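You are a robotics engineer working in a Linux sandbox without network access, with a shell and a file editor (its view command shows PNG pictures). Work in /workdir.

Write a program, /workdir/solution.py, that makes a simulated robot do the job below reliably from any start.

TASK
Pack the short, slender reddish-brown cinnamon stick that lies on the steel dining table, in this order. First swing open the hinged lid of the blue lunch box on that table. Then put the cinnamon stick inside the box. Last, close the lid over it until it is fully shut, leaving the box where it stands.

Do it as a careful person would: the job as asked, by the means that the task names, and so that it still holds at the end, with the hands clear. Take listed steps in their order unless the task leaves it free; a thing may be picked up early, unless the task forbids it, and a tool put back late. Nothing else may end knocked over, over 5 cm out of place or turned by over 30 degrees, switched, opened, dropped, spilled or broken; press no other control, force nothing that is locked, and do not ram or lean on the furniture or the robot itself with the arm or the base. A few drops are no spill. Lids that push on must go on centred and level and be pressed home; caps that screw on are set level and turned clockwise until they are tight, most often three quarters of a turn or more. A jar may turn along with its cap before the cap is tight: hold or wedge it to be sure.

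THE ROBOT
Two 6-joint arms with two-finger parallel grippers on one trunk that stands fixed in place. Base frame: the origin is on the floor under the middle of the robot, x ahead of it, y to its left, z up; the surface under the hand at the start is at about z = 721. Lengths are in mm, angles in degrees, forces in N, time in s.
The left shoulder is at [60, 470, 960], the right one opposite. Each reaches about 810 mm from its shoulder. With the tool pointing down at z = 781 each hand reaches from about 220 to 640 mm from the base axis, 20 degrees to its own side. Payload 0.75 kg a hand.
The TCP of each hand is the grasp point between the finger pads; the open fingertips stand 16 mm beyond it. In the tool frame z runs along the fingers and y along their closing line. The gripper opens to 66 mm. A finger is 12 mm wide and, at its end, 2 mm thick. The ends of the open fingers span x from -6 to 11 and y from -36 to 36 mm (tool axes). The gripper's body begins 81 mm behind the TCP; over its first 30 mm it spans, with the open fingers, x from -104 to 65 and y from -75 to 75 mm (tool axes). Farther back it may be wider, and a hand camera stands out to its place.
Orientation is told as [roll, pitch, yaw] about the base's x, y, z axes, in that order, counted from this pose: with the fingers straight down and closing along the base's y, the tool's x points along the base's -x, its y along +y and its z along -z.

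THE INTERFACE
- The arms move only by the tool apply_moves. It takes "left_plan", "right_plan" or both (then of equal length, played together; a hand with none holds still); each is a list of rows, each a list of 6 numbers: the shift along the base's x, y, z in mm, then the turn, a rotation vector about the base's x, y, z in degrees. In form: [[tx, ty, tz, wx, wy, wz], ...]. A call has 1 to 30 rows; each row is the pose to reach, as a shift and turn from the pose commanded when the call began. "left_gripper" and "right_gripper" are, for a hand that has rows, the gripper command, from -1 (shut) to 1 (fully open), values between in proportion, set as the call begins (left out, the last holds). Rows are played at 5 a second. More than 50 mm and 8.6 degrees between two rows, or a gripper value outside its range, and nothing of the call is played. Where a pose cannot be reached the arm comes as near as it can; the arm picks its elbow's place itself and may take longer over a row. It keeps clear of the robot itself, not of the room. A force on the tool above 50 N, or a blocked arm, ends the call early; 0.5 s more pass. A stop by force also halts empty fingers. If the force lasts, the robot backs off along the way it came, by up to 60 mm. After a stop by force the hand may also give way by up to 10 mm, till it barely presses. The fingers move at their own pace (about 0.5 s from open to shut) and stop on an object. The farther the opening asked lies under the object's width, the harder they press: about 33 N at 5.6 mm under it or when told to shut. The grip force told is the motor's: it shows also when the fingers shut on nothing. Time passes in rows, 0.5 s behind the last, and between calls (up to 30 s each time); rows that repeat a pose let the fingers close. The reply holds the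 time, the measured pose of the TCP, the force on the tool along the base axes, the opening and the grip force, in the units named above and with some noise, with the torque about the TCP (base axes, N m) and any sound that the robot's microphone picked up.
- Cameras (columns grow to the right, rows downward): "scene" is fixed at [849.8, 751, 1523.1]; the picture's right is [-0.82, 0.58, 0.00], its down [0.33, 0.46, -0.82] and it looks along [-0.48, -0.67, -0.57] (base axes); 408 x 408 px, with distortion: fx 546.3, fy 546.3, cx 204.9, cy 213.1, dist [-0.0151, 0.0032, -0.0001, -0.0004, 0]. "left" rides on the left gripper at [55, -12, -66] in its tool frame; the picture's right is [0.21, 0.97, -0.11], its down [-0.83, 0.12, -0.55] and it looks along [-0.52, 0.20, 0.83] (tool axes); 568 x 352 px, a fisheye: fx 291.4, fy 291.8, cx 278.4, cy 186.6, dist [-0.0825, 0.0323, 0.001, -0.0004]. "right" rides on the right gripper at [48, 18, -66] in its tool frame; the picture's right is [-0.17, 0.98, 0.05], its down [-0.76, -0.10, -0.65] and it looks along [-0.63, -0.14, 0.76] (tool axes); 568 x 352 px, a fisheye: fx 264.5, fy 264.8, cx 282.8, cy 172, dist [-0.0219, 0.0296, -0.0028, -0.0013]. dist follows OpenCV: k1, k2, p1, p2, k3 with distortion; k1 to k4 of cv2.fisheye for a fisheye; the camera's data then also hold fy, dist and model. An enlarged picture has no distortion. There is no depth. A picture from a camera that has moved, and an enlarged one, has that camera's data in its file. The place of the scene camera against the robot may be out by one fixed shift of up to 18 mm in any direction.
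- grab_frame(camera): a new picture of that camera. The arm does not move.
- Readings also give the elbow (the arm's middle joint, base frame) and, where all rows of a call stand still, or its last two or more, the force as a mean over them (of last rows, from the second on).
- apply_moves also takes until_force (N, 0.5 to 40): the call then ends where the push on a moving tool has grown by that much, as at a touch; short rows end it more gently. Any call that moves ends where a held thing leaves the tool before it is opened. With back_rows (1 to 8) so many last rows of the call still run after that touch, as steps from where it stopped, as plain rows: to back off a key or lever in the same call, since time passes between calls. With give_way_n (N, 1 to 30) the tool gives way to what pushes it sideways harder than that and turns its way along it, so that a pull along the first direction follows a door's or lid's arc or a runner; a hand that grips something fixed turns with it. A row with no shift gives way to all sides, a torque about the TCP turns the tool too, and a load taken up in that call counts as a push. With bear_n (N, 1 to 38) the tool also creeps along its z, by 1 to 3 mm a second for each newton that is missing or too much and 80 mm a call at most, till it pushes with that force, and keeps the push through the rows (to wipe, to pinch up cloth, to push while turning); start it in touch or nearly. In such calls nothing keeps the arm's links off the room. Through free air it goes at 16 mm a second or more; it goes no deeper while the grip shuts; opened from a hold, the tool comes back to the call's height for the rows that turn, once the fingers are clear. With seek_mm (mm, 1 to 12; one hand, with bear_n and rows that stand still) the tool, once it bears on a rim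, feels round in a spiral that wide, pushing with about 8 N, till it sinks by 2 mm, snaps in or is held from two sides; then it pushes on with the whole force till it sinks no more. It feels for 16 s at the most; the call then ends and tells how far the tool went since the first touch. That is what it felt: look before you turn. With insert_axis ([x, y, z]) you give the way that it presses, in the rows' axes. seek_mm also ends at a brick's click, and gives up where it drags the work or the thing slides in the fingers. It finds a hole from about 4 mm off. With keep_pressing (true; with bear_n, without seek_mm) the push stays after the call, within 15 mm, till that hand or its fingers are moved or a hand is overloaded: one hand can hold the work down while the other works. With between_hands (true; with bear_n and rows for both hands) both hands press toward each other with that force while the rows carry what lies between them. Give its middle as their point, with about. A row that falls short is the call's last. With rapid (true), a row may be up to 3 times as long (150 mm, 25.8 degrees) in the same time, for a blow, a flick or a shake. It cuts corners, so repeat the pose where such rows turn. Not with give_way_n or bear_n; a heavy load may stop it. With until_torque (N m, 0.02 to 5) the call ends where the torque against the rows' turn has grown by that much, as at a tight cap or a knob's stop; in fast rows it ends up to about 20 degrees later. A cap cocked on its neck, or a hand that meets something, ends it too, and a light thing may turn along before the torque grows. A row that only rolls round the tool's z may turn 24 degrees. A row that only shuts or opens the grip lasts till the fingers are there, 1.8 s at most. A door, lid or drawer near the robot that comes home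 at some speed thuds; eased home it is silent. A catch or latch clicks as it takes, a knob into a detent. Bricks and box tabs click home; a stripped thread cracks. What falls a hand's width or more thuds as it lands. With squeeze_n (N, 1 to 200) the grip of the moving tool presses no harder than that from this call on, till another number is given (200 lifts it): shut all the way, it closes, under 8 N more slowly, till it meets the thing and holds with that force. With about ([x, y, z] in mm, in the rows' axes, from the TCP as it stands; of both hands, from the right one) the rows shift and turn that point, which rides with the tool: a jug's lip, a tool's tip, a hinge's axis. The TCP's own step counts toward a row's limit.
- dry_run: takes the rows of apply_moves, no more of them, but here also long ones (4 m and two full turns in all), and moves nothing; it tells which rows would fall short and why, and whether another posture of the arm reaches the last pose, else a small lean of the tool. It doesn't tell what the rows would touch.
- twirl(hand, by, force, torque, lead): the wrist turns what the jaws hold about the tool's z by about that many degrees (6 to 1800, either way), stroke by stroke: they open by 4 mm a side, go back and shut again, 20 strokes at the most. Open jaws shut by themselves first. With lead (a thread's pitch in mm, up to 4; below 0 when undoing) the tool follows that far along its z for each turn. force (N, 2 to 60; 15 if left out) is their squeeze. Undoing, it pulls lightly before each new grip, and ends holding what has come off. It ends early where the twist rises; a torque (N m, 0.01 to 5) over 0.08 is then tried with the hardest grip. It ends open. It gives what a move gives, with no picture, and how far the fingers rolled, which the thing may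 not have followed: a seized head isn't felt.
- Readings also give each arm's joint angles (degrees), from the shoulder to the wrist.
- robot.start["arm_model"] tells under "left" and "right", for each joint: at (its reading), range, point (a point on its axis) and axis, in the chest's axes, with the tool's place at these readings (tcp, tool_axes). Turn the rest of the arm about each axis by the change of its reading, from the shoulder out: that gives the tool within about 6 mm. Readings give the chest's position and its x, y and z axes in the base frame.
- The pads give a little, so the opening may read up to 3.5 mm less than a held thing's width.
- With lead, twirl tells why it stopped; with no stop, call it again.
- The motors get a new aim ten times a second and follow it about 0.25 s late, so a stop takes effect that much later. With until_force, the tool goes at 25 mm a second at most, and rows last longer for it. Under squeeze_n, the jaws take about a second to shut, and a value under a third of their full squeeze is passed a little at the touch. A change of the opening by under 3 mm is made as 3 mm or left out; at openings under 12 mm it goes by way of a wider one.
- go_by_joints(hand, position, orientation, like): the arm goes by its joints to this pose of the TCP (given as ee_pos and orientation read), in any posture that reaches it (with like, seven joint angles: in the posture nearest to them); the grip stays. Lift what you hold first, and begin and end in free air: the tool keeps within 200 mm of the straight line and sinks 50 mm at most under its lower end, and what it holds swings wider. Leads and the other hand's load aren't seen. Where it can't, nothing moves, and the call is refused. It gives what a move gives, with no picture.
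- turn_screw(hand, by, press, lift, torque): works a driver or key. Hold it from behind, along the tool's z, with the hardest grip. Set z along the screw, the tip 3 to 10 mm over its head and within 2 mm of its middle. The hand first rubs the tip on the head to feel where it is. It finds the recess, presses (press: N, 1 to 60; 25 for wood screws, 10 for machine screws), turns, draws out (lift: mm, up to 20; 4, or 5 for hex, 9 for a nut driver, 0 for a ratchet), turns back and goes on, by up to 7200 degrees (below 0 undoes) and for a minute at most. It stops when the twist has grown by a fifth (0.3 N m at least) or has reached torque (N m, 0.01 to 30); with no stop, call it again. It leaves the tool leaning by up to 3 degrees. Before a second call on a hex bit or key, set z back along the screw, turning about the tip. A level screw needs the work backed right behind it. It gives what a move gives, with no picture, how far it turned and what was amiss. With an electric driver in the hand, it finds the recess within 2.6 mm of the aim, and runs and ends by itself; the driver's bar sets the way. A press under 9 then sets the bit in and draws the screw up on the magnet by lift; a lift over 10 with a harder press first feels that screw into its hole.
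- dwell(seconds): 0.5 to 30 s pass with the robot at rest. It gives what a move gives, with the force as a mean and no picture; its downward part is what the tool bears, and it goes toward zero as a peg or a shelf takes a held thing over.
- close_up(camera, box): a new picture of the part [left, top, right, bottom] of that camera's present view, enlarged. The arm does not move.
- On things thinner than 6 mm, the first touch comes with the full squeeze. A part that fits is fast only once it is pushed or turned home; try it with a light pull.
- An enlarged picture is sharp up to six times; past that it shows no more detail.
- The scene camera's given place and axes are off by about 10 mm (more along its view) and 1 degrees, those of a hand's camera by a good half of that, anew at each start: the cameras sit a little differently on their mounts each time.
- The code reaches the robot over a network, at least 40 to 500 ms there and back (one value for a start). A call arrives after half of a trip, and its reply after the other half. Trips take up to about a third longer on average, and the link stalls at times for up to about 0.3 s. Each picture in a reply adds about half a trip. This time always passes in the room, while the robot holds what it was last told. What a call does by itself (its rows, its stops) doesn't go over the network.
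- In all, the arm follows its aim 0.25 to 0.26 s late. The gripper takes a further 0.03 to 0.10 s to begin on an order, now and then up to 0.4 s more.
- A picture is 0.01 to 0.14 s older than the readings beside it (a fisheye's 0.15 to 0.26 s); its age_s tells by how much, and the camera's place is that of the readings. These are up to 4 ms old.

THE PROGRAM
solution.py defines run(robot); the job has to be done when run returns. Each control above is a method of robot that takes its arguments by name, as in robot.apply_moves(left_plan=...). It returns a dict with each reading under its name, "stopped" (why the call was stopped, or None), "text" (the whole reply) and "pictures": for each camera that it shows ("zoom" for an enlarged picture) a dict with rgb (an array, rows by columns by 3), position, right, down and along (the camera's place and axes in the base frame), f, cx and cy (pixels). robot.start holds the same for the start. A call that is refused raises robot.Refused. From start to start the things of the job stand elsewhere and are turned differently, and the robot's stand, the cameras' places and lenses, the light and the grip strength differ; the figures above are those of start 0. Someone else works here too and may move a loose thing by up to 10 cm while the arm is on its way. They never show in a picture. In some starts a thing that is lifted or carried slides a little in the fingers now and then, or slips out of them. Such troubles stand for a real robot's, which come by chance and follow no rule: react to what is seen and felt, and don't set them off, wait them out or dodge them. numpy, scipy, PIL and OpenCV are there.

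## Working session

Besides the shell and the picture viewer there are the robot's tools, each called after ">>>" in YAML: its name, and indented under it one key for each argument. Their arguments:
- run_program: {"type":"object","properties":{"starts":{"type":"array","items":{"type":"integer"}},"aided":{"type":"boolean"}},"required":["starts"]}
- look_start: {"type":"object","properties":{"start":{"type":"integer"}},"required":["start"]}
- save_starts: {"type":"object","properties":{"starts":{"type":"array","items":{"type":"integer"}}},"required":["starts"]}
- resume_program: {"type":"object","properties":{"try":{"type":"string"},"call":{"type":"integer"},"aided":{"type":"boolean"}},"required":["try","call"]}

Start 0 reads:
time_s: 0.0
left_ee_pos: [331.1, 126.0, 1001.0]
left_orientation: [0.6, 0.5, 0.0]
left_force: [0.8, -1.4, 0.2]
left_wrist_torque: [0.01, -0.04, 0.0]
left_opening: 65.9
left_finger_force: 0.1
left_joint angles: [51.8, 16.5, 0.0, 79.2, 0.0, 85.1, 51.7]
left_elbow: [147.8, 357.9, 1231.1]
right_ee_pos: [332.7, -120.2, 1000.3]
right_orientation: [-0.6, 0.4, 0.1]
right_force: [-0.2, 0.2, -0.6]
right_wrist_torque: [-0.05, 0.01, 0.02]
right_opening: 65.9
right_finger_force: 0.0
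right_joint angles: [52.0, 17.6, 0.0, 77.7, 0.0, 85.5, 51.9]
right_elbow: [150.9, -354.0, 1227.8]
chest position: [0.0, 0.1, 960.0]
chest axes: [[1.0, 0.0, 0.0], [0.0, 1.0, 0.0], [0.0, 0.0, 1.0]]
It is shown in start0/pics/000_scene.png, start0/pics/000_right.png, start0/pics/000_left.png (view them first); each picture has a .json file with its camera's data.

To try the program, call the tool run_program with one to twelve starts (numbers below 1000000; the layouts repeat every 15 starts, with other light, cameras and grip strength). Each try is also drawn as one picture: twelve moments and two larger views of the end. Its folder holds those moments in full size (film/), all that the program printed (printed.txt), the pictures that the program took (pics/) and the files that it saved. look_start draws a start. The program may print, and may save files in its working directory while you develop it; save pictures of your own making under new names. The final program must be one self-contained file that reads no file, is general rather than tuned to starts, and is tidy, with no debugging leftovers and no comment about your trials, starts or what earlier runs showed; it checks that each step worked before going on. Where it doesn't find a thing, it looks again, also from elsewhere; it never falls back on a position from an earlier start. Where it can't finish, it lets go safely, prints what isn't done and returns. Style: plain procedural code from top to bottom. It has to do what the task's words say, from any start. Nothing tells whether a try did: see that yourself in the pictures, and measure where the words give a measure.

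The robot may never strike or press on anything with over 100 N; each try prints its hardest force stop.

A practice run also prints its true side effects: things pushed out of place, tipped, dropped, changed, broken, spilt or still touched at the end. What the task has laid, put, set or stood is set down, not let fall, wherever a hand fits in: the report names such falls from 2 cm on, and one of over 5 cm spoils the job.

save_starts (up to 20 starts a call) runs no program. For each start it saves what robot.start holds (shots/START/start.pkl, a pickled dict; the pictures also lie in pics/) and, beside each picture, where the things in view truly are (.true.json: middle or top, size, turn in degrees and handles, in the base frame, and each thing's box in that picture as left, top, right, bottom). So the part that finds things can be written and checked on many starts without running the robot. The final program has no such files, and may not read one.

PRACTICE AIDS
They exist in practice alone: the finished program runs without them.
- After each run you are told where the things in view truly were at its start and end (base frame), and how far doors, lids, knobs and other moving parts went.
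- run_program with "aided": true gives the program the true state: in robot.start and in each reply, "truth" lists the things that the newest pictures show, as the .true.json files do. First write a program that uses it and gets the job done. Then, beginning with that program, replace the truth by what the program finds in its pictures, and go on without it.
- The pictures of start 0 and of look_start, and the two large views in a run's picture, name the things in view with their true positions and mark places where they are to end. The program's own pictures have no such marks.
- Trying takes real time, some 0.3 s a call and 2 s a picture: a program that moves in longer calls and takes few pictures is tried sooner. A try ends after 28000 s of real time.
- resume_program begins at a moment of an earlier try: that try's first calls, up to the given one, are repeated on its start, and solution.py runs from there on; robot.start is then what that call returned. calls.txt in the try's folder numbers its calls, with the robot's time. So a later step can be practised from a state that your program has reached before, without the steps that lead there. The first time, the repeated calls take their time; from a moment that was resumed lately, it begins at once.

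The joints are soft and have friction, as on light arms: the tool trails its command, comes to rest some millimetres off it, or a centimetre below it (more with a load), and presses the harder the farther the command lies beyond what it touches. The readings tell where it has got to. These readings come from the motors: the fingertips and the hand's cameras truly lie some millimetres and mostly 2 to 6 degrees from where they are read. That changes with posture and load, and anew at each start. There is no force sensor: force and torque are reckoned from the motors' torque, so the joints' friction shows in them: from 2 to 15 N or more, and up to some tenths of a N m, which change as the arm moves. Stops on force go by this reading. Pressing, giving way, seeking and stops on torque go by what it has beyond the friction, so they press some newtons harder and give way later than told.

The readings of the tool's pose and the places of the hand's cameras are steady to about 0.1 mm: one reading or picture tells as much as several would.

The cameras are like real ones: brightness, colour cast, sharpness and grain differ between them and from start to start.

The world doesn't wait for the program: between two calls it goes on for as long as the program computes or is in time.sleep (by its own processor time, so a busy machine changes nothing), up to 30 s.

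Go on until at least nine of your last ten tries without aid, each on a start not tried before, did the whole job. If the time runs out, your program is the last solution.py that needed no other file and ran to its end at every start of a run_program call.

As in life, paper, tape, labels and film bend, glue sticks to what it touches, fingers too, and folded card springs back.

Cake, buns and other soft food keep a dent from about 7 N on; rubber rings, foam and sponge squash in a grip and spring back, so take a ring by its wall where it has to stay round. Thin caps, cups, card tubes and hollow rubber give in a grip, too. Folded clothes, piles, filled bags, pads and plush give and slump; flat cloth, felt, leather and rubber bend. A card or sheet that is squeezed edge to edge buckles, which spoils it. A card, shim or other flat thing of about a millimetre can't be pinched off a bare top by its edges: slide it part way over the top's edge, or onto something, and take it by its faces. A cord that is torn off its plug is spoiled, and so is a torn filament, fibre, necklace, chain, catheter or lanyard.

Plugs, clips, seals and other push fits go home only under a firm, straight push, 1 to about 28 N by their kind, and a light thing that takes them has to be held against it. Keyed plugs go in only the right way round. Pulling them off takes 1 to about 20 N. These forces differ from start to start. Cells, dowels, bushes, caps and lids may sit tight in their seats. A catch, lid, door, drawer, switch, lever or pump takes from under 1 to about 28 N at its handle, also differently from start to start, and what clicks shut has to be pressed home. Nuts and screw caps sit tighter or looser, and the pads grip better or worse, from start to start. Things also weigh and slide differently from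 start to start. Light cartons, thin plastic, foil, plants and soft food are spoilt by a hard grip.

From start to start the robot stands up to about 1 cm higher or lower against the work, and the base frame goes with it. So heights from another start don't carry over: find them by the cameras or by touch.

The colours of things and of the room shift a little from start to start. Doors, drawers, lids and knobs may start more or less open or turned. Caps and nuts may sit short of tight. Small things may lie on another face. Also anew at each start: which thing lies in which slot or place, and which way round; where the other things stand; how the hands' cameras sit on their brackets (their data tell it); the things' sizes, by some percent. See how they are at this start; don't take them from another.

```bash
cd /workdir; ls -laR . | head -50; cat start0/pics/*.json; python3 -c "import cv2, scipy, numpy; print(cv2.__version__, scipy.__version__, numpy.__version__)"; nproc; free -g
```

```text
.:
total 16
drwxr-xr-x  4 agent agent 4096 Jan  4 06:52 .
drwxr-xr-x 22 root  root  4096 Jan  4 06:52 ..
drwxr-xr-x  2 agent agent 4096 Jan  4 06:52 pics
drwxr-xr-x  3 agent agent 4096 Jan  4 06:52 start0

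./pics:
total 8
drwxr-xr-x 2 agent agent 4096 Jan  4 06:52 .
drwxr-xr-x 4 agent agent 4096 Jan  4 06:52 ..

./start0:
total 12
drwxr-xr-x 3 agent agent 4096 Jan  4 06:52 .
drwxr-xr-x 4 agent agent 4096 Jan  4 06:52 ..
drwxr-xr-x 2 agent agent 4096 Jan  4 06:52 pics

./start0/pics:
total 800
drwxr-xr-x 2 agent agent   4096 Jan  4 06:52 .
drwxr-xr-x 3 agent agent   4096 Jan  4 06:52 ..
-rw-r--r-- 1 agent agent    272 Jan  1  1970 000_left.json
-rw-r--r-- 1 agent agent 233921 Jan  1  1970 000_left.png
-rw-r--r-- 1 agent agent    277 Jan  1  1970 000_right.json
-rw-r--r-- 1 agent agent 295694 Jan  1  1970 000_right.png
-rw-r--r-- 1 agent agent    275 Jan  1  1970 000_scene.json
-rw-r--r-- 1 agent agent 262101 Jan  1  1970 000_scene.png
{"position": [274.8, 113.1, 1067.5], "right": [-0.2075, 0.9708, 0.1208], "down": [0.8301, 0.1094, 0.5467], "along": [0.5175, 0.2137, -0.8286], "f": 291.4, "cx": 278.4, "cy": 186.6, "fy": 291.8, "dist": [-0.0825, 0.0323, 0.001, -0.0004], "model": "fisheye", "age_s": 0.237}{"position": [284.3, -101.1, 1065.9], "right": [0.1663, 0.9846, -0.0544], "down": [0.7598, -0.0928, 0.6436], "along": [0.6286, -0.1484, -0.7634], "f": 264.5, "cx": 282.8, "cy": 172.0, "fy": 264.8, "dist": [-0.0219, 0.0296, -0.0028, -0.0013], "model": "fisheye", "age_s": 0.184}{"position": [849.8, 751.0, 1523.1], "right": [-0.8163, 0.5776, 0.0], "down": [0.3275, 0.4628, -0.8237], "along": [-0.4758, -0.6724, -0.567], "f": 546.3, "cx": 204.9, "cy": 213.1, "fy": 546.3, "dist": [-0.0151, 0.0032, -0.0001, -0.0004, 0], "model": "radial", "age_s": 0.103}4.12.0 1.16.1 2.3.5
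2
               total        used        free      shared  buff/cache   available
Mem:               3           0           3           0           0           3
Swap:              0           0           0
```

View /workdir/start0/pics/000_scene.png

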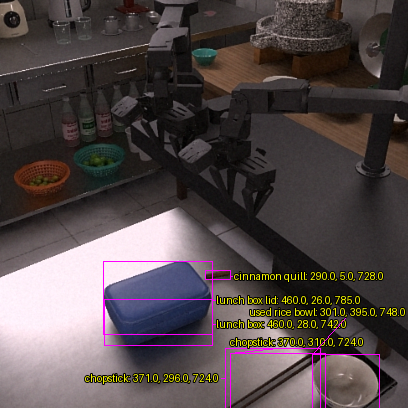

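View /workdir/start0/pics/000_right.png

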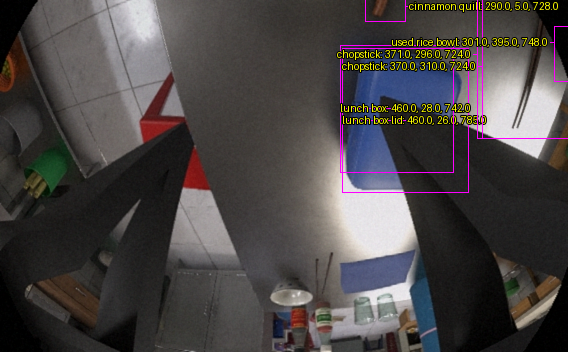

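View /workdir/start0/pics/000_left.png

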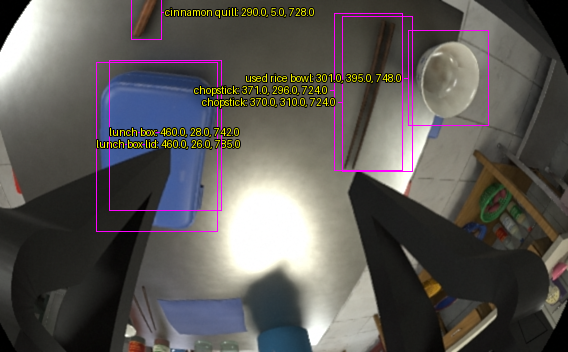

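>>> save_starts:
  starts: [0,1,2,3,4,5,6,7,8,9,10,11,12,13,14,15,16,17,18,19]

```text
shots/0: start.pkl, pics/000_scene.true.json, pics/000_right.true.json, pics/000_left.true.json
shots/1: start.pkl, pics/000_scene.true.json, pics/000_right.true.json, pics/000_left.true.json
shots/2: start.pkl, pics/000_scene.true.json, pics/000_right.true.json, pics/000_left.true.json
shots/3: start.pkl, pics/000_scene.true.json, pics/000_right.true.json, pics/000_left.true.json
shots/4: start.pkl, pics/000_scene.true.json, pics/000_right.true.json, pics/000_left.true.json
shots/5: start.pkl, pics/000_scene.true.json, pics/000_right.true.json, pics/000_left.true.json
shots/6: start.pkl, pics/000_scene.true.json, pics/000_right.true.json, pics/000_left.true.json
shots/7: start.pkl, pics/000_scene.true.json, pics/000_right.true.json, pics/000_left.true.json
shots/8: start.pkl, pics/000_scene.true.json, pics/000_right.true.json, pics/000_left.true.json
shots/9: start.pkl, pics/000_scene.true.json, pics/000_right.true.json, pics/000_left.true.json
shots/10: start.pkl, pics/000_scene.true.json, pics/000_right.true.json, pics/000_left.true.json
shots/11: start.pkl, pics/000_scene.true.json, pics/000_right.true.json, pics/000_left.true.json
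shots/12: start.pkl, pics/000_scene.true.json, pics/000_right.true.json, pics/000_left.true.json
shots/13: start.pkl, pics/000_scene.true.json, pics/000_right.true.json, pics/000_left.true.json
shots/14: start.pkl, pics/000_scene.true.json, pics/000_right.true.json, pics/000_left.true.json
shots/15: start.pkl, pics/000_scene.true.json, pics/000_right.true.json, pics/000_left.true.json
shots/16: start.pkl, pics/000_scene.true.json, pics/000_right.true.json, pics/000_left.true.json
shots/17: start.pkl, pics/000_scene.true.json, pics/000_right.true.json, pics/000_left.true.json
shots/18: start.pkl, pics/000_scene.true.json, pics/000_right.true.json, pics/000_left.true.json
shots/19: start.pkl, pics/000_scene.true.json, pics/000_right.true.json, pics/000_left.true.json
```

```bash
cd /workdir; ls -R shots | head -30; cat shots/0/pics/*.true.json
```

```text
shots:
0
1
10
11
12
13
14
15
16
17
18
19
2
3
4
5
6
7
8
9

shots/0:
pics
start.pkl

shots/0/pics:
000_left.json
000_left.png
000_left.true.json
{"time_s": 0.0, "things": [{"name": "lunch box lid", "centre": [460.0, 26.0, 785.0], "handles": [[453.0, -40.0, 769.0]], "moves": "turns", "axis": [-0.99, 0.1, 0.0], "pivot": [467.0, 95.0, 764.0], "now": -0.0, "shut_open": [0.0, 105.0], "box": [96, 62, 217, 231]}, {"name": "cinnamon quill", "centre": [290.0, 5.0, 728.0], "size": [12.0, 57.0, 12.0], "yaw": 71.0, "tilt": 0, "foot_top_z": [721.0, 734.0], "box": [131, -11, 161, 39]}, {"name": "lunch box", "centre": [460.0, 28.0, 742.0], "size": [199.0, 131.0, 41.0], "yaw": -6.0, "tilt": 0, "foot_top_z": [721.0, 762.0], "box": [109, 60, 221, 210]}, {"name": "chopstick", "centre": [371.0, 296.0, 724.0], "size": [230.0, 6.0, 6.0], "yaw": 1.0, "tilt": 0, "foot_top_z": [721.0, 727.0], "box": [334, 13, 402, 170]}, {"name": "chopstick", "centre":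 [370.0, 310.0, 724.0], "size": [230.0, 6.0, 6.0], "yaw": 1.0, "tilt": 0, "foot_top_z": [721.0, 727.0], "box": [342, 16, 412, 171]}, {"name": "used rice bowl", "centre": [301.0, 395.0, 748.0], "size": [112.0, 107.0, 53.0], "yaw": -101.0, "tilt": 0, "foot_top_z": [721.0, 775.0], "box": [408, 30, 488, 125]}]}{"time_s": 0.0, "things": [{"name": "lunch box lid", "centre": [460.0, 26.0, 785.0], "handles": [[453.0, -40.0, 769.0]], "moves": "turns", "axis": [-0.99, 0.1, 0.0], "pivot": [467.0, 95.0, 764.0], "now": -0.0, "shut_open": [0.0, 105.0], "box": [342, 48, 468, 192]}, {"name": "cinnamon quill", "centre": [290.0, 5.0, 728.0], "size": [12.0, 57.0, 12.0], "yaw": 71.0, "tilt": 0, "foot_top_z": [721.0, 734.0], "box": [365, -30, 405, 21]}, {"name": "lunch box", "centre": [460.0, 28.0, 742.0], "size": [199.0, 131.0, 41.0], "yaw": -6.0, "tilt": 0, "foot_top_z": [721.0, 762.0], "box": [340, 45, 453, 172]}, {"name": "chopstick", "centre": [371.0, 296.0, 724.0], "size": [230.0, 6.0, 6.0], "yaw": 1.0, "tilt": 0, "foot_top_z": [721.0, 727.0], "box": [477, -24, 572, 138]}, {"name": "chopstick", "centre": [370.0, 310.0, 724.0], "size": [230.0, 6.0, 6.0], "yaw": 1.0, "tilt": 0, "foot_top_z": [721.0, 727.0], "box": [482, -23, 576, 138]}, {"name": "used rice bowl", "centre": [301.0, 395.0, 748.0], "size": [112.0, 107.0, 53.0], "yaw": -101.0, "tilt": 0, "foot_top_z": [721.0, 775.0], "box": [554, 26, 578, 81]}]}{"time_s": 0.0, "things": [{"name": "lunch box lid", "centre": [460.0, 26.0, 785.0], "handles": [[453.0, -40.0, 769.0]], "moves": "turns", "axis": [-0.99, 0.1, 0.0], "pivot": [467.0, 95.0, 764.0], "now": -0.0, "shut_open": [0.0, 105.0], "box": [103, 261, 212, 334]}, {"name": "cinnamon quill", "centre": [290.0, 5.0, 728.0], "size": [12.0, 57.0, 12.0], "yaw": 71.0, "tilt": 0, "foot_top_z":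 [721.0, 734.0], "box": [205, 270, 230, 279]}, {"name": "lunch box", "centre": [460.0, 28.0, 742.0], "size": [199.0, 131.0, 41.0], "yaw": -6.0, "tilt": 0, "foot_top_z": [721.0, 762.0], "box": [104, 299, 212, 345]}, {"name": "chopstick", "centre": [371.0, 296.0, 724.0], "size": [230.0, 6.0, 6.0], "yaw": 1.0, "tilt": 0, "foot_top_z": [721.0, 727.0], "box": [225, 348, 320, 411]}, {"name": "chopstick", "centre": [370.0, 310.0, 724.0], "size": [230.0, 6.0, 6.0], "yaw": 1.0, "tilt": 0, "foot_top_z": [721.0, 727.0], "box": [230, 353, 325, 416]}, {"name": "used rice bowl", "centre": [301.0, 395.0, 748.0], "size": [112.0, 107.0, 53.0], "yaw": -101.0, "tilt": 0, "foot_top_z": [721.0, 775.0], "box": [312, 354, 379, 412]}]}
```

```bash
cd /workdir; cat > t1.py <<'E'
import json,glob,pickle,numpy as np
from PIL import Image
for s in range(20):
    th={}
    for c in ['scene','left','right']:
        for t in json.load(open(f'shots/{s}/pics/000_{c}.true.json'))['things']:
            th.setdefault((t['name'],tuple(t['centre'])),(t,[]))[1].append(c[0])
    print('---',s)
    d=pickle.load(open(f'shots/{s}/start.pkl','rb'))
    print(d['left_ee_pos'],d['right_ee_pos'],d['pictures']['scene']['position'])
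    for k,(t,c) in sorted(th.items()):
        t=dict(t);t.pop('box');print('  ',''.join(c),*t.values())
print({k:v for k,v in d.items() if k!='pictures'})
print({k:{a:b for a,b in v.items() if a!='rgb'} for k,v in d['pictures'].items()})
for c,n in [('scene',5),('left',4),('right',4)]:
    ims=[pickle.load(open(f'shots/{s}/start.pkl','rb'))['pictures'][c]['rgb'] for s in range(20)]
    print([i.shape for i in ims])
    H=max(i.shape[0] for i in ims);W=max(i.shape[1] for i in ims)
    M=np.zeros((H*(20//n),W*n,3),np.uint8)
    for k,i in enumerate(ims): M[k//n*H:k//n*H+i.shape[0],k%n*W:k%n*W+i.shape[1]]=i
    Image.fromarray(M).save(f'pics/m_{c}.png')
E
python3 t1.py
```

```text
--- 0
[331.1, 126.0, 1001.0] [332.7, -120.2, 1000.3] [ 849.8  751.  1523.1]
   slr chopstick [370.0, 310.0, 724.0] [230.0, 6.0, 6.0] 1.0 0 [721.0, 727.0]
   slr chopstick [371.0, 296.0, 724.0] [230.0, 6.0, 6.0] 1.0 0 [721.0, 727.0]
   slr cinnamon quill [290.0, 5.0, 728.0] [12.0, 57.0, 12.0] 71.0 0 [721.0, 734.0]
   slr lunch box [460.0, 28.0, 742.0] [199.0, 131.0, 41.0] -6.0 0 [721.0, 762.0]
   slr lunch box lid [460.0, 26.0, 785.0] [[453.0, -40.0, 769.0]] turns [-0.99, 0.1, 0.0] [467.0, 95.0, 764.0] -0.0 [0.0, 105.0]
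   slr used rice bowl [301.0, 395.0, 748.0] [112.0, 107.0, 53.0] -101.0 0 [721.0, 775.0]
--- 1
[281.0, 72.4, 1055.0] [321.9, -147.7, 1035.3] [ 887.   145.  1432.1]
   slr chopstick [412.0, 176.0, 726.0] [230.0, 6.0, 6.0] 10.0 0 [723.0, 729.0]
   slr chopstick [429.0, 109.0, 726.0] [230.0, 6.0, 6.0] -4.0 0 [723.0, 729.0]
   slr cinnamon quill [262.0, 42.0, 729.0] [13.0, 58.0, 13.0] -127.0 0 [723.0, 735.0]
   slr lunch box [508.0, -65.0, 743.0] [199.0, 131.0, 41.0] -178.0 0 [723.0, 764.0]
   slr lunch box lid [508.0, -63.0, 786.0] [[506.0, 3.0, 771.0]] turns [1.0, 0.04, 0.0] [511.0, -133.0, 765.0] -0.0 [0.0, 105.0]Traceback (most recent call last):
  File "/workdir/t1.py", line 12, in <module>
    t=dict(t);t.pop('box');print('  ',''.join(c),*t.values())
              ~~~~~^^^^^^^
KeyError: 'box'
```

```bash
cd /workdir; sed -i "s/t.pop('box')/t.pop('box',0)/" t1.py; python3 t1.py
```

```text
--- 0
[331.1, 126.0, 1001.0] [332.7, -120.2, 1000.3] [ 849.8  751.  1523.1]
   slr chopstick [370.0, 310.0, 724.0] [230.0, 6.0, 6.0] 1.0 0 [721.0, 727.0]
   slr chopstick [371.0, 296.0, 724.0] [230.0, 6.0, 6.0] 1.0 0 [721.0, 727.0]
   slr cinnamon quill [290.0, 5.0, 728.0] [12.0, 57.0, 12.0] 71.0 0 [721.0, 734.0]
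   slr lunch box [460.0, 28.0, 742.0] [199.0, 131.0, 41.0] -6.0 0 [721.0, 762.0]
   slr lunch box lid [460.0, 26.0, 785.0] [[453.0, -40.0, 769.0]] turns [-0.99, 0.1, 0.0] [467.0, 95.0, 764.0] -0.0 [0.0, 105.0]
   slr used rice bowl [301.0, 395.0, 748.0] [112.0, 107.0, 53.0] -101.0 0 [721.0, 775.0]
--- 1
[281.0, 72.4, 1055.0] [321.9, -147.7, 1035.3] [ 887.   145.  1432.1]
   slr chopstick [412.0, 176.0, 726.0] [230.0, 6.0, 6.0] 10.0 0 [723.0, 729.0]
   slr chopstick [429.0, 109.0, 726.0] [230.0, 6.0, 6.0] -4.0 0 [723.0, 729.0]
   slr cinnamon quill [262.0, 42.0, 729.0] [13.0, 58.0, 13.0] -127.0 0 [723.0, 735.0]
   slr lunch box [508.0, -65.0, 743.0] [199.0, 131.0, 41.0] -178.0 0 [723.0, 764.0]
   slr lunch box lid [508.0, -63.0, 786.0] [[506.0, 3.0, 771.0]] turns [1.0, 0.04, 0.0] [511.0, -133.0, 765.0] -0.0 [0.0, 105.0]
   slr table drawer [351.0, 112.0, 626.0] [[174.0, 115.0, 639.0]] slides [-1.0, 0.02, 0.0] 0.0 [0.0, 255.0]
   slr used rice bowl [417.0, 265.0, 749.0] [112.0, 107.0, 53.0] -94.0 0 [723.0, 776.0]
--- 2
[331.0, 255.8, 1094.8] [338.2, -104.8, 1016.8] [ 879.3  119.9 1538.2]
   slr chopstick [400.0, 249.0, 724.0] [230.0, 6.0, 6.0] 0.0 0 [721.0, 727.0]
   slr chopstick [400.0, 263.0, 724.0] [230.0, 6.0, 6.0] 0.0 0 [721.0, 727.0]
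   slr cinnamon quill [339.0, 109.0, 727.0] [11.0, 52.0, 11.0] -56.0 0 [721.0, 733.0]
   slr lunch box [541.0, 92.0, 744.0] [219.0, 144.0, 45.0] -32.0 0 [721.0, 766.0]
   slr lunch box lid [540.0, 90.0, 791.0] [[502.0, 28.0, 774.0]] turns [-0.85, 0.53, 0.0] [580.0, 155.0, 768.0] -0.0 [0.0, 105.0]
   slr used rice bowl [435.0, 383.0, 748.0] [112.0, 107.0, 53.0] -111.0 0 [721.0, 775.0]
--- 3
[348.9, 61.6, 1001.0] [344.3, -237.6, 1080.0] [ 791.2 -502.2 1463.1]
   slr chopstick [416.0, 85.0, 729.0] [230.0, 6.0, 6.0] -22.0 0 [726.0, 732.0]
   slr chopstick [458.0, 101.0, 729.0] [230.0, 6.0, 6.0] -16.0 0 [726.0, 732.0]
   slr cinnamon quill [361.0, -259.0, 732.0] [12.0, 53.0, 12.0] -6.0 0 [726.0, 738.0]
   slr lunch box [577.0, -80.0, 746.0] [195.0, 128.0, 40.0] -27.0 0 [726.0, 766.0]
   slr lunch box lid [576.0, -82.0, 789.0] [[548.0, -140.0, 773.0]] turns [-0.89, 0.45, 0.0] [607.0, -21.0, 768.0] -0.0 [0.0, 105.0]
   slr table drawer [415.0, 40.0, 629.0] [[239.0, 56.0, 642.0]] slides [-1.0, 0.09, 0.0] 0.0 [0.0, 255.0]
   slr used rice bowl [453.0, 210.0, 753.0] [112.0, 107.0, 53.0] -39.0 0 [726.0, 780.0]
--- 4
[272.0, 102.3, 1064.6] [335.3, -113.8, 1005.6] [ 791.7  504.2 1367.6]
   slr chopstick [400.0, 277.0, 720.0] [230.0, 6.0, 6.0] -4.0 0 [717.0, 723.0]
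   slr chopstick [401.0, 291.0, 720.0] [230.0, 6.0, 6.0] -4.0 0 [717.0, 723.0]
   slr cinnamon quill [343.0, 143.0, 723.0] [12.0, 55.0, 12.0] 128.0 0 [717.0, 729.0]
   slr lunch box [555.0, -23.0, 739.0] [211.0, 138.0, 43.0] -93.0 0 [717.0, 760.0]
   slr lunch box lid [552.0, -23.0, 784.0] [[483.0, -20.0, 768.0]] turns [0.05, 1.0, 0.0] [626.0, -27.0, 762.0] -0.0 [0.0, 105.0]
   slr table drawer [368.0, 102.0, 620.0] [[192.0, 116.0, 633.0]] slides [-1.0, 0.08, 0.0] 0.0 [0.0, 255.0]
--- 5
[318.8, 154.4, 1044.6] [274.6, -95.4, 1068.8] [ 827.  -368.8 1861.4]
   slr chopstick [398.0, 239.0, 713.0] [230.0, 6.0, 6.0] 6.0 0 [710.0, 716.0]
   slr chopstick [400.0, 225.0, 713.0] [230.0, 6.0, 6.0] 6.0 0 [710.0, 716.0]
   slr cinnamon quill [312.0, -42.0, 717.0] [13.0, 58.0, 13.0] -89.0 0 [710.0, 723.0]
   slr lunch box [502.0, 87.0, 734.0] [227.0, 149.0, 47.0] -61.0 0 [710.0, 757.0]
   slr lunch box lid [499.0, 86.0, 783.0] [[433.0, 50.0, 765.0]] turns [-0.48, 0.88, 0.0] [569.0, 124.0, 758.0] -0.0 [0.0, 105.0]
   slr table drawer [361.0, 99.0, 613.0] [[186.0, 82.0, 626.0]] slides [-1.0, -0.1, 0.0] 0.0 [0.0, 255.0]
   slr used rice bowl [387.0, 366.0, 737.0] [112.0, 107.0, 53.0] -91.0 0 [710.0, 764.0]
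--- 6
[352.7, 275.2, 1082.3] [339.9, -97.4, 998.4] [ 746.4 -181.  1315.7]
   slr chopstick [308.0, 265.0, 726.0] [230.0, 6.0, 6.0] 3.0 0 [723.0, 729.0]
   slr chopstick [309.0, 251.0, 726.0] [230.0, 6.0, 6.0] 3.0 0 [723.0, 729.0]
   slr cinnamon quill [247.0, -63.0, 728.0] [11.0, 51.0, 11.0] -45.0 0 [723.0, 734.0]
   slr lunch box [349.0, 107.0, 743.0] [196.0, 129.0, 40.0] -87.0 0 [723.0, 763.0]
   slr lunch box lid [347.0, 107.0, 785.0] [[282.0, 104.0, 770.0]] turns [-0.05, 1.0, 0.0] [415.0, 111.0, 764.0] -0.0 [0.0, 105.0]
   slr table drawer [360.0, 132.0, 626.0] [[184.0, 123.0, 639.0]] slides [-1.0, -0.05, 0.0] 0.0 [0.0, 255.0]
   slr used rice bowl [291.0, 376.0, 749.0] [112.0, 107.0, 53.0] -93.0 0 [723.0, 776.0]
--- 7
[319.9, 378.1, 1115.0] [289.6, 7.7, 1012.5] [1274.8  453.1 1498.1]
   slr chopstick [419.0, 385.0, 724.0] [230.0, 6.0, 6.0] 4.0 0 [721.0, 727.0]
   slr chopstick [420.0, 371.0, 724.0] [230.0, 6.0, 6.0] 4.0 0 [721.0, 727.0]
   slr cinnamon quill [310.0, 202.0, 727.0] [12.0, 55.0, 12.0] 111.0 0 [721.0, 733.0]
   slr lunch box [513.0, 224.0, 743.0] [215.0, 141.0, 44.0] -66.0 0 [721.0, 765.0]
   slr lunch box lid [511.0, 223.0, 790.0] [[446.0, 194.0, 773.0]] turns [-0.41, 0.91, 0.0] [580.0, 254.0, 767.0] -0.0 [0.0, 105.0]
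   slr table drawer [416.0, 173.0, 624.0] [[240.0, 160.0, 637.0]] slides [-1.0, -0.08, 0.0] 0.0 [0.0, 255.0]
   slr used rice bowl [357.0, 471.0, 748.0] [112.0, 107.0, 53.0] -104.0 0 [721.0, 774.0]
--- 8
[272.4, 99.4, 1090.9] [315.7, -160.1, 1070.9] [1129.  -169.8 1718.4]
   slr chopstick [410.0, 285.0, 726.0] [230.0, 6.0, 6.0] 4.0 0 [723.0, 729.0]
   slr chopstick [421.0, 252.0, 726.0] [230.0, 6.0, 6.0] -6.0 0 [723.0, 729.0]
   slr cinnamon quill [268.0, -7.0, 730.0] [13.0, 59.0, 13.0] 45.0 0 [723.0, 736.0]
   slr lunch box [459.0, -79.0, 746.0] [218.0, 143.0, 45.0] -126.0 0 [723.0, 768.0]
   slr lunch box lid [457.0, -77.0, 793.0] [[399.0, -35.0, 776.0]] turns [0.59, 0.81, 0.0] [519.0, -122.0, 770.0] -0.0 [0.0, 105.0]
   slr used rice bowl [378.0, 367.0, 750.0] [112.0, 107.0, 53.0] -113.0 0 [723.0, 777.0]
--- 9
[348.8, 61.6, 996.6] [260.5, -127.4, 1071.3] [ 348.9 -593.5 1486.6]
   slr chopstick [494.0, 153.0, 720.0] [230.0, 6.0, 6.0] 22.0 0 [717.0, 723.0]
   slr chopstick [520.0, 218.0, 720.0] [230.0, 6.0, 6.0] 3.0 0 [717.0, 723.0]
   slr cinnamon quill [312.0, 36.0, 723.0] [12.0, 54.0, 12.0] -109.0 0 [718.0, 729.0]
   slr lunch box [484.0, -109.0, 738.0] [200.0, 131.0, 41.0] 167.0 0 [717.0, 758.0]
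   slr lunch box lid [484.0, -107.0, 781.0] [[499.0, -43.0, 766.0]] turns [0.97, -0.22, 0.0] [469.0, -175.0, 760.0] -0.0 [0.0, 105.0]
   slr table drawer [393.0, 78.0, 620.0] [[216.0, 70.0, 634.0]] slides [-1.0, -0.04, 0.0] 0.0 [0.0, 255.0]
   slr used rice bowl [529.0, 317.0, 744.0] [112.0, 107.0, 53.0] -55.0 0 [717.0, 771.0]
--- 10
[343.0, 89.4, 1026.0] [301.0, -187.0, 1112.2] [1097.3 -684.  1627.6]
   slr chopstick [517.0, 262.0, 729.0] [230.0, 6.0, 6.0] 1.0 0 [726.0, 732.0]
   slr chopstick [556.0, 163.0, 729.0] [230.0, 6.0, 6.0] 6.0 0 [726.0, 732.0]
   slr cinnamon quill [419.0, 64.0, 732.0] [12.0, 56.0, 12.0] 134.0 0 [726.0, 738.0]
   slr lunch box [546.0, -139.0, 749.0] [225.0, 148.0, 46.0] -48.0 0 [726.0, 772.0]
   slr lunch box lid [543.0, -141.0, 797.0] [[488.0, -190.0, 780.0]] turns [-0.67, 0.75, 0.0] [602.0, -88.0, 773.0] -0.0 [0.0, 105.0]
   slr table drawer [419.0, 87.0, 629.0] [[242.0, 88.0, 642.0]] slides [-1.0, 0.01, 0.0] 0.0 [0.0, 255.0]
   slr used rice bowl [510.0, 356.0, 752.0] [112.0, 107.0, 53.0] -124.0 0 [726.0, 779.0]
--- 11
[329.4, 130.5, 1052.1] [312.9, -165.4, 1084.1] [ 933.1   -3.9 1408.5]
   slr chopstick [474.0, 241.0, 722.0] [230.0, 6.0, 6.0] 3.0 0 [719.0, 725.0]
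   slr chopstick [478.0, 206.0, 722.0] [230.0, 6.0, 6.0] -5.0 0 [719.0, 725.0]
   slr cinnamon quill [331.0, 141.0, 725.0] [12.0, 56.0, 12.0] 64.0 0 [719.0, 731.0]
   slr lunch box [499.0, -23.0, 740.0] [205.0, 135.0, 42.0] 0.0 0 [719.0, 761.0]
   slr lunch box lid [499.0, -25.0, 785.0] [[499.0, -93.0, 768.0]] turns [-1.0, 0.0, 0.0] [499.0, 47.0, 763.0] -0.0 [0.0, 105.0]
   slr table drawer [408.0, 102.0, 622.0] [[232.0, 91.0, 635.0]] slides [-1.0, -0.06, 0.0] 0.0 [0.0, 255.0]
   slr used rice bowl [433.0, 347.0, 746.0] [112.0, 107.0, 53.0] -72.0 0 [719.0, 772.0]
--- 12
[282.4, 67.8, 1057.3] [287.0, -208.8, 1134.5] [ 918.8   -4.9 1498.2]
   slr chopstick [458.0, 217.0, 713.0] [230.0, 6.0, 6.0] -13.0 0 [710.0, 716.0]
   slr chopstick [459.0, 164.0, 713.0] [230.0, 6.0, 6.0] -16.0 0 [710.0, 716.0]
   slr cinnamon quill [321.0, -83.0, 717.0] [13.0, 58.0, 13.0] -171.0 0 [711.0, 723.0]
   slr lunch box lid [536.0, -102.0, 780.0] [[478.0, -145.0, 763.0]] turns [-0.6, 0.8, 0.0] [597.0, -56.0, 757.0] -0.0 [0.0, 105.0]
--- 13
[354.0, 9.7, 993.8] [336.3, -342.3, 1103.5] [ 667.  -567.3 1462.8]
   slr chopstick [432.0, 9.0, 723.0] [230.0, 6.0, 6.0] -5.0 0 [720.0, 726.0]
   slr chopstick [433.0, 23.0, 723.0] [230.0, 6.0, 6.0] -5.0 0 [720.0, 726.0]
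   slr cinnamon quill [294.0, -134.0, 726.0] [13.0, 58.0, 13.0] -149.0 0 [720.0, 733.0]
   slr lunch box [493.0, -138.0, 740.0] [194.0, 128.0, 40.0] -69.0 0 [720.0, 760.0]
   slr lunch box lid [490.0, -139.0, 782.0] [[430.0, -161.0, 767.0]] turns [-0.35, 0.93, 0.0] [554.0, -114.0, 761.0] -0.0 [0.0, 105.0]
   slr table drawer [417.0, 55.0, 623.0] [[242.0, 70.0, 636.0]] slides [-1.0, 0.09, 0.0] 0.0 [0.0, 255.0]
   slr used rice bowl [489.0, 130.0, 747.0] [112.0, 107.0, 53.0] -87.0 0 [720.0, 773.0]Traceback (most recent call last):
  File "/workdir/t1.py", line 7, in <module>
    th.setdefault((t['name'],tuple(t['centre'])),(t,[]))[1].append(c[0])
                                   ~^^^^^^^^^^
KeyError: 'centre'
```

```bash
cd /workdir; sed -i "s/tuple(t\['centre'\])/tuple(t.get('centre',[]))/" t1.py; python3 t1.py | sed -n '/--- 14/,$p'
```

```text
--- 14
[290.5, 2.0, 1029.8] [412.4, -346.5, 1088.5] [ 808.7 -337.6 1363.8]
   slr chopstick [371.0, 154.0, 727.0] [230.0, 6.0, 6.0] -4.0 0 [724.0, 730.0]
   slr chopstick [372.0, 168.0, 727.0] [230.0, 6.0, 6.0] -4.0 0 [724.0, 730.0]
   slr cinnamon quill [294.0, -12.0, 730.0] [11.0, 52.0, 11.0] -126.0 0 [724.0, 736.0]
   slr lunch box [347.0, -172.0, 728.0] [179.0, 108.0] 157.0
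   slr lunch box [347.0, -172.0, 745.0] [206.0, 135.0, 42.0] 157.0 0 [724.0, 766.0]
   slr lunch box lid [348.0, -170.0, 790.0] [[374.0, -107.0, 774.0]] turns [0.92, -0.39, 0.0] [320.0, -236.0, 768.0] -0.0 [0.0, 105.0]
   slr table drawer [396.0, 31.0, 627.0] [[220.0, 44.0, 640.0]] slides [-1.0, 0.08, 0.0] 0.0 [0.0, 255.0]
   slr used rice bowl [379.0, 253.0, 751.0] [112.0, 107.0, 53.0] -94.0 0 [724.0, 778.0]
--- 15
[272.9, 98.4, 1059.7] [278.0, -82.0, 1051.4] [ 359.3  614.1 1376.7]
   slr chopstick [370.0, 310.0, 724.0] [230.0, 6.0, 6.0] 1.0 0 [721.0, 727.0]
   slr chopstick [371.0, 296.0, 724.0] [230.0, 6.0, 6.0] 1.0 0 [721.0, 727.0]
   slr cinnamon quill [290.0, 5.0, 728.0] [12.0, 57.0, 12.0] 71.0 0 [721.0, 734.0]
   slr lunch box [460.0, 28.0, 742.0] [199.0, 131.0, 41.0] -6.0 0 [721.0, 762.0]
   slr lunch box lid [460.0, 25.0, 785.0] [[453.0, -40.0, 769.0]] turns [-0.99, 0.1, 0.0] [467.0, 95.0, 764.0] -0.0 [0.0, 105.0]
   slr table drawer [357.0, 76.0, 624.0] [[181.0, 72.0, 638.0]] slides [-1.0, -0.02, 0.0] 0.0 [0.0, 255.0]
   slr used rice bowl [301.0, 395.0, 748.0] [112.0, 107.0, 53.0] -101.0 0 [721.0, 775.0]
--- 16
[334.4, 116.5, 1047.3] [299.8, -189.2, 1109.6] [ 836.7 -215.9 1489.8]
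   slr chopstick [412.0, 176.0, 726.0] [230.0, 6.0, 6.0] 10.0 0 [723.0, 729.0]
   slr chopstick [429.0, 109.0, 726.0] [230.0, 6.0, 6.0] -4.0 0 [723.0, 729.0]
   slr cinnamon quill [262.0, 42.0, 729.0] [13.0, 58.0, 13.0] -127.0 0 [723.0, 735.0]
   slr lunch box [508.0, -65.0, 743.0] [199.0, 131.0, 41.0] -178.0 0 [723.0, 764.0]
   slr lunch box lid [508.0, -63.0, 786.0] [[506.0, 3.0, 771.0]] turns [1.0, 0.04, 0.0] [511.0, -133.0, 765.0] -0.0 [0.0, 105.0]
   slr table drawer [351.0, 112.0, 626.0] [[174.0, 115.0, 639.0]] slides [-1.0, 0.02, 0.0] 0.0 [0.0, 255.0]
   slr used rice bowl [417.0, 265.0, 749.0] [112.0, 107.0, 53.0] -94.0 0 [723.0, 776.0]
--- 17
[369.6, 194.6, 1017.7] [345.5, -77.1, 1017.1] [ 934.   307.8 1423.8]
   slr chopstick [400.0, 249.0, 724.0] [230.0, 6.0, 6.0] 0.0 0 [721.0, 727.0]
   slr chopstick [400.0, 263.0, 724.0] [230.0, 6.0, 6.0] 0.0 0 [721.0, 727.0]
   slr cinnamon quill [339.0, 109.0, 727.0] [11.0, 52.0, 11.0] -56.0 0 [721.0, 733.0]
   slr lunch box [541.0, 92.0, 744.0] [219.0, 144.0, 45.0] -32.0 0 [721.0, 766.0]
   slr lunch box lid [540.0, 90.0, 791.0] [[502.0, 28.0, 774.0]] turns [-0.85, 0.53, 0.0] [580.0, 155.0, 768.0] -0.0 [0.0, 105.0]
   slr table drawer [423.0, 128.0, 624.0] [[247.0, 128.0, 637.0]] slides [-1.0, 0.0, 0.0] 0.0 [0.0, 255.0]
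   slr used rice bowl [435.0, 383.0, 748.0] [112.0, 107.0, 53.0] -111.0 0 [721.0, 775.0]
--- 18
[348.9, 60.9, 1000.9] [289.5, -204.9, 1132.3] [ 448.3 -643.4 1483.5]
   slr chopstick [416.0, 85.0, 729.0] [230.0, 6.0, 6.0] -22.0 0 [726.0, 732.0]
   slr chopstick [458.0, 101.0, 729.0] [230.0, 6.0, 6.0] -16.0 0 [726.0, 732.0]
   slr cinnamon quill [361.0, -259.0, 732.0] [12.0, 53.0, 12.0] -6.0 0 [726.0, 738.0]
   slr lunch box [577.0, -80.0, 746.0] [195.0, 128.0, 40.0] -27.0 0 [726.0, 766.0]
   slr lunch box lid [576.0, -82.0, 789.0] [[548.0, -140.0, 773.0]] turns [-0.89, 0.45, 0.0] [607.0, -21.0, 768.0] -0.0 [0.0, 105.0]
   slr table drawer [415.0, 40.0, 629.0] [[239.0, 56.0, 642.0]] slides [-1.0, 0.09, 0.0] 0.0 [0.0, 255.0]
   slr used rice bowl [453.0, 210.0, 753.0] [112.0, 107.0, 53.0] -39.0 0 [726.0, 780.0]
--- 19
[330.9, 127.4, 1033.9] [322.0, -148.1, 1006.2] [ 358.   620.7 1410.8]
   slr chopstick [400.0, 277.0, 720.0] [230.0, 6.0, 6.0] -4.0 0 [717.0, 723.0]
   slr chopstick [401.0, 291.0, 720.0] [230.0, 6.0, 6.0] -4.0 0 [717.0, 723.0]
   slr cinnamon quill [343.0, 143.0, 723.0] [12.0, 55.0, 12.0] 128.0 0 [717.0, 729.0]
   slr lunch box [555.0, -23.0, 739.0] [211.0, 138.0, 43.0] -93.0 0 [717.0, 760.0]
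   slr lunch box lid [552.0, -23.0, 784.0] [[483.0, -20.0, 768.0]] turns [0.05, 1.0, 0.0] [626.0, -27.0, 762.0] -0.0 [0.0, 105.0]
   slr table drawer [368.0, 102.0, 620.0] [[192.0, 116.0, 633.0]] slides [-1.0, 0.08, 0.0] 0.0 [0.0, 255.0]
   slr used rice bowl [408.0, 376.0, 744.0] [112.0, 107.0, 53.0] -94.0 0 [717.0, 770.0]
{'stopped': None, 'text': 'time_s: 0.0\nleft_ee_pos: [330.9, 127.4, 1033.9]\nleft_orientation: [0.5, 0.4, 0.0]\nleft_force: [0.4, -0.5, 0.5]\nleft_wrist_torque: [-0.02, -0.03, 0.04]\nleft_opening: 66.0\nleft_finger_force: 0.0\nleft_joint angles: [51.7, 15.8, 0.0, 74.0, 0.0, 90.9, 51.6]\nleft_elbow: [146.1, 360.9, 1232.9]\nright_ee_pos: [322.0, -148.1, 1006.2]\nright_orientation: [-0.6, 0.5, 0.0]\nright_force: [0.7, 0.4, 0.1]\nright_wrist_torque: [0.01, 0.02, 0.0]\nright_opening: 66.0\nright_finger_force: 0.0\nright_joint angles: [50.9, 11.8, 0.0, 84.9, 0.0, 84.0, 50.8]\nright_elbow: [135.9, -377.0, 1240.9]\nchest position: [0.1, 0.0, 960.1]\nchest axes: [[1.0, -0.0001, 0.0], [0.0001, 1.0, 0.0], [0.0, 0.0, 1.0]]', 'time_s': 0.0, 'left_ee_pos': [330.9, 127.4, 1033.9], 'left_orientation': [0.5, 0.4, 0.0], 'left_force': [0.4, -0.5, 0.5], 'left_wrist_torque': [-0.02, -0.03, 0.04], 'left_opening': 66.0, 'left_finger_force': 0.0, 'left_joint angles': [51.7, 15.8, 0.0, 74.0, 0.0, 90.9, 51.6], 'left_elbow': [146.1, 360.9, 1232.9], 'right_ee_pos': [322.0, -148.1, 1006.2], 'right_orientation': [-0.6, 0.5, 0.0], 'right_force': [0.7, 0.4, 0.1], 'right_wrist_torque': [0.01, 0.02, 0.0], 'right_opening': 66.0, 'right_finger_force': 0.0, 'right_joint angles': [50.9, 11.8, 0.0, 84.9, 0.0, 84.0, 50.8], 'right_elbow': [135.9, -377.0, 1240.9], 'chest position': [0.1, 0.0, 960.1], 'chest axes': [[1.0, -0.0001, 0.0], [0.0001, 1.0, 0.0], [0.0, 0.0, 1.0]], 'arm_model': {'left':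 {'at': [51.65, 15.77, 0.0, 73.99, 0.02, 90.91, 51.6], 'range': [[-175.0, 175.0], [-104.0, 70.0], [0.0, 0.0], [2.0, 178.0], [-175.0, 175.0], [-105.0, 126.0], [-175.0, 175.0]], 'point': [[60.0, 470.0, -48.0], [60.0, 470.0, 0.0], [60.0, 470.0, 0.0], [146.1, 361.1, 272.5], [270.2, 204.3, 273.4], [332.3, 125.8, 273.8], [331.5, 126.8, 169.0]], 'axis': [[0.0, 0.0, -1.0], [0.7843, 0.6204, 0.0], [0.0, 0.0, 0.0], [0.7843, 0.6204, 0.0], [-0.6204, 0.7843, -0.0042], [0.7843, 0.6204, -0.0003], [0.0075, -0.0091, 0.9999]], 'slides': [False, False, False, False, False, False, False], 'tcp': [330.8, 127.6, 74.0], 'tool_axes': [[-1.0, 0.0001, 0.0067], [0.0002, 1.0, 0.0091], [-0.0067, 0.0091, -0.9999]]}, 'right': {'at': [50.88, 11.84, 0.0, 84.94, 0.02, 84.0, 50.83], 'range': [[-175.0, 175.0], [-104.0, 70.0], [0.0, 0.0], [2.0, 178.0], [-175.0, 175.0], [-105.0, 126.0], [-175.0, 175.0]], 'point': [[60.0, -470.0, -48.1], [60.0, -470.0, 0.0], [60.0, -470.0, 0.0], [135.6, -377.0, 281.4], [260.9, -222.9, 257.8], [323.6, -145.9, 245.9], [322.7, -147.0, 141.2]], 'axis': [[0.0, 0.0, 1.0], [-0.7758, 0.631, 0.0], [0.0, 0.0, 0.0], [-0.7758, 0.631, 0.0], [0.6266, 0.7704, -0.1181], [-0.7758, 0.631, 0.0003], [-0.0089, -0.0104, -0.9999]], 'slides': [False, False, False, False, False, False, False], 'tcp': [321.9, -148.0, 46.2], 'tool_axes': [[-1.0, 0.0, 0.0081], [-0.0001, 0.9999, -0.0104], [-0.0081, -0.0104, -0.9999]]}}}
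{'scene': {'position': array([ 358. ,  620.7, 1410.8]), 'right': array([-0.9996,  0.0283,  0.    ]), 'down': array([ 0.0179,  0.6323, -0.7745]), 'along': array([-0.0219, -0.7742, -0.6326]), 'f': 425.1, 'cx': 202.2, 'cy': 204.6, 'fy': 425.7, 'dist': array([ 0.0069, -0.0157, -0.0006, -0.0014,  0.    ]), 'model': 'radial', 'age_s': 0.078}, 'right': {'position': array([ 267.9, -137.6, 1069. ]), 'right': array([ 0.2276,  0.9675, -0.1102]), 'down': array([ 0.779 , -0.113 ,  0.6167]), 'along': array([ 0.5842, -0.2262, -0.7795]), 'f': 269.9, 'cx': 301.0, 'cy': 173.8, 'fy': 270.3, 'dist': array([-0.0569,  0.0375,  0.0009, -0.0015]), 'model': 'fisheye', 'age_s': 0.2}, 'left': {'position': array([ 285.7,  109.7, 1095.5]), 'right': array([-0.3408,  0.9398, -0.0246]), 'down': array([0.7501, 0.2877, 0.5954]), 'along': array([ 0.5667,  0.1844, -0.803 ]), 'f': 282.4, 'cx': 295.4, 'cy': 166.8, 'fy': 282.8, 'dist': array([-0.0493,  0.0247, -0.0014, -0.0003]), 'model': 'fisheye', 'age_s': 0.22}}
[(408, 408, 3), (408, 408, 3), (408, 408, 3), (408, 408, 3), (408, 408, 3), (408, 408, 3), (408, 408, 3), (408, 408, 3), (408, 408, 3), (408, 408, 3), (408, 408, 3), (408, 408, 3), (408, 408, 3), (408, 408, 3), (408, 408, 3), (408, 408, 3), (408, 408, 3), (408, 408, 3), (408, 408, 3), (408, 408, 3)]
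[(352, 568, 3), (352, 568, 3), (352, 568, 3), (352, 568, 3), (352, 568, 3), (352, 568, 3), (352, 568, 3), (352, 568, 3), (352, 568, 3), (352, 568, 3), (352, 568, 3), (352, 568, 3), (352, 568, 3), (352, 568, 3), (352, 568, 3), (352, 568, 3), (352, 568, 3), (352, 568, 3), (352, 568, 3), (352, 568, 3)]
[(352, 568, 3), (352, 568, 3), (352, 568, 3), (352, 568, 3), (352, 568, 3), (352, 568, 3), (352, 568, 3), (352, 568, 3), (352, 568, 3), (352, 568, 3), (352, 568, 3), (352, 568, 3), (352, 568, 3), (352, 568, 3), (352, 568, 3), (352, 568, 3), (352, 568, 3), (352, 568, 3), (352, 568, 3), (352, 568, 3)]
```

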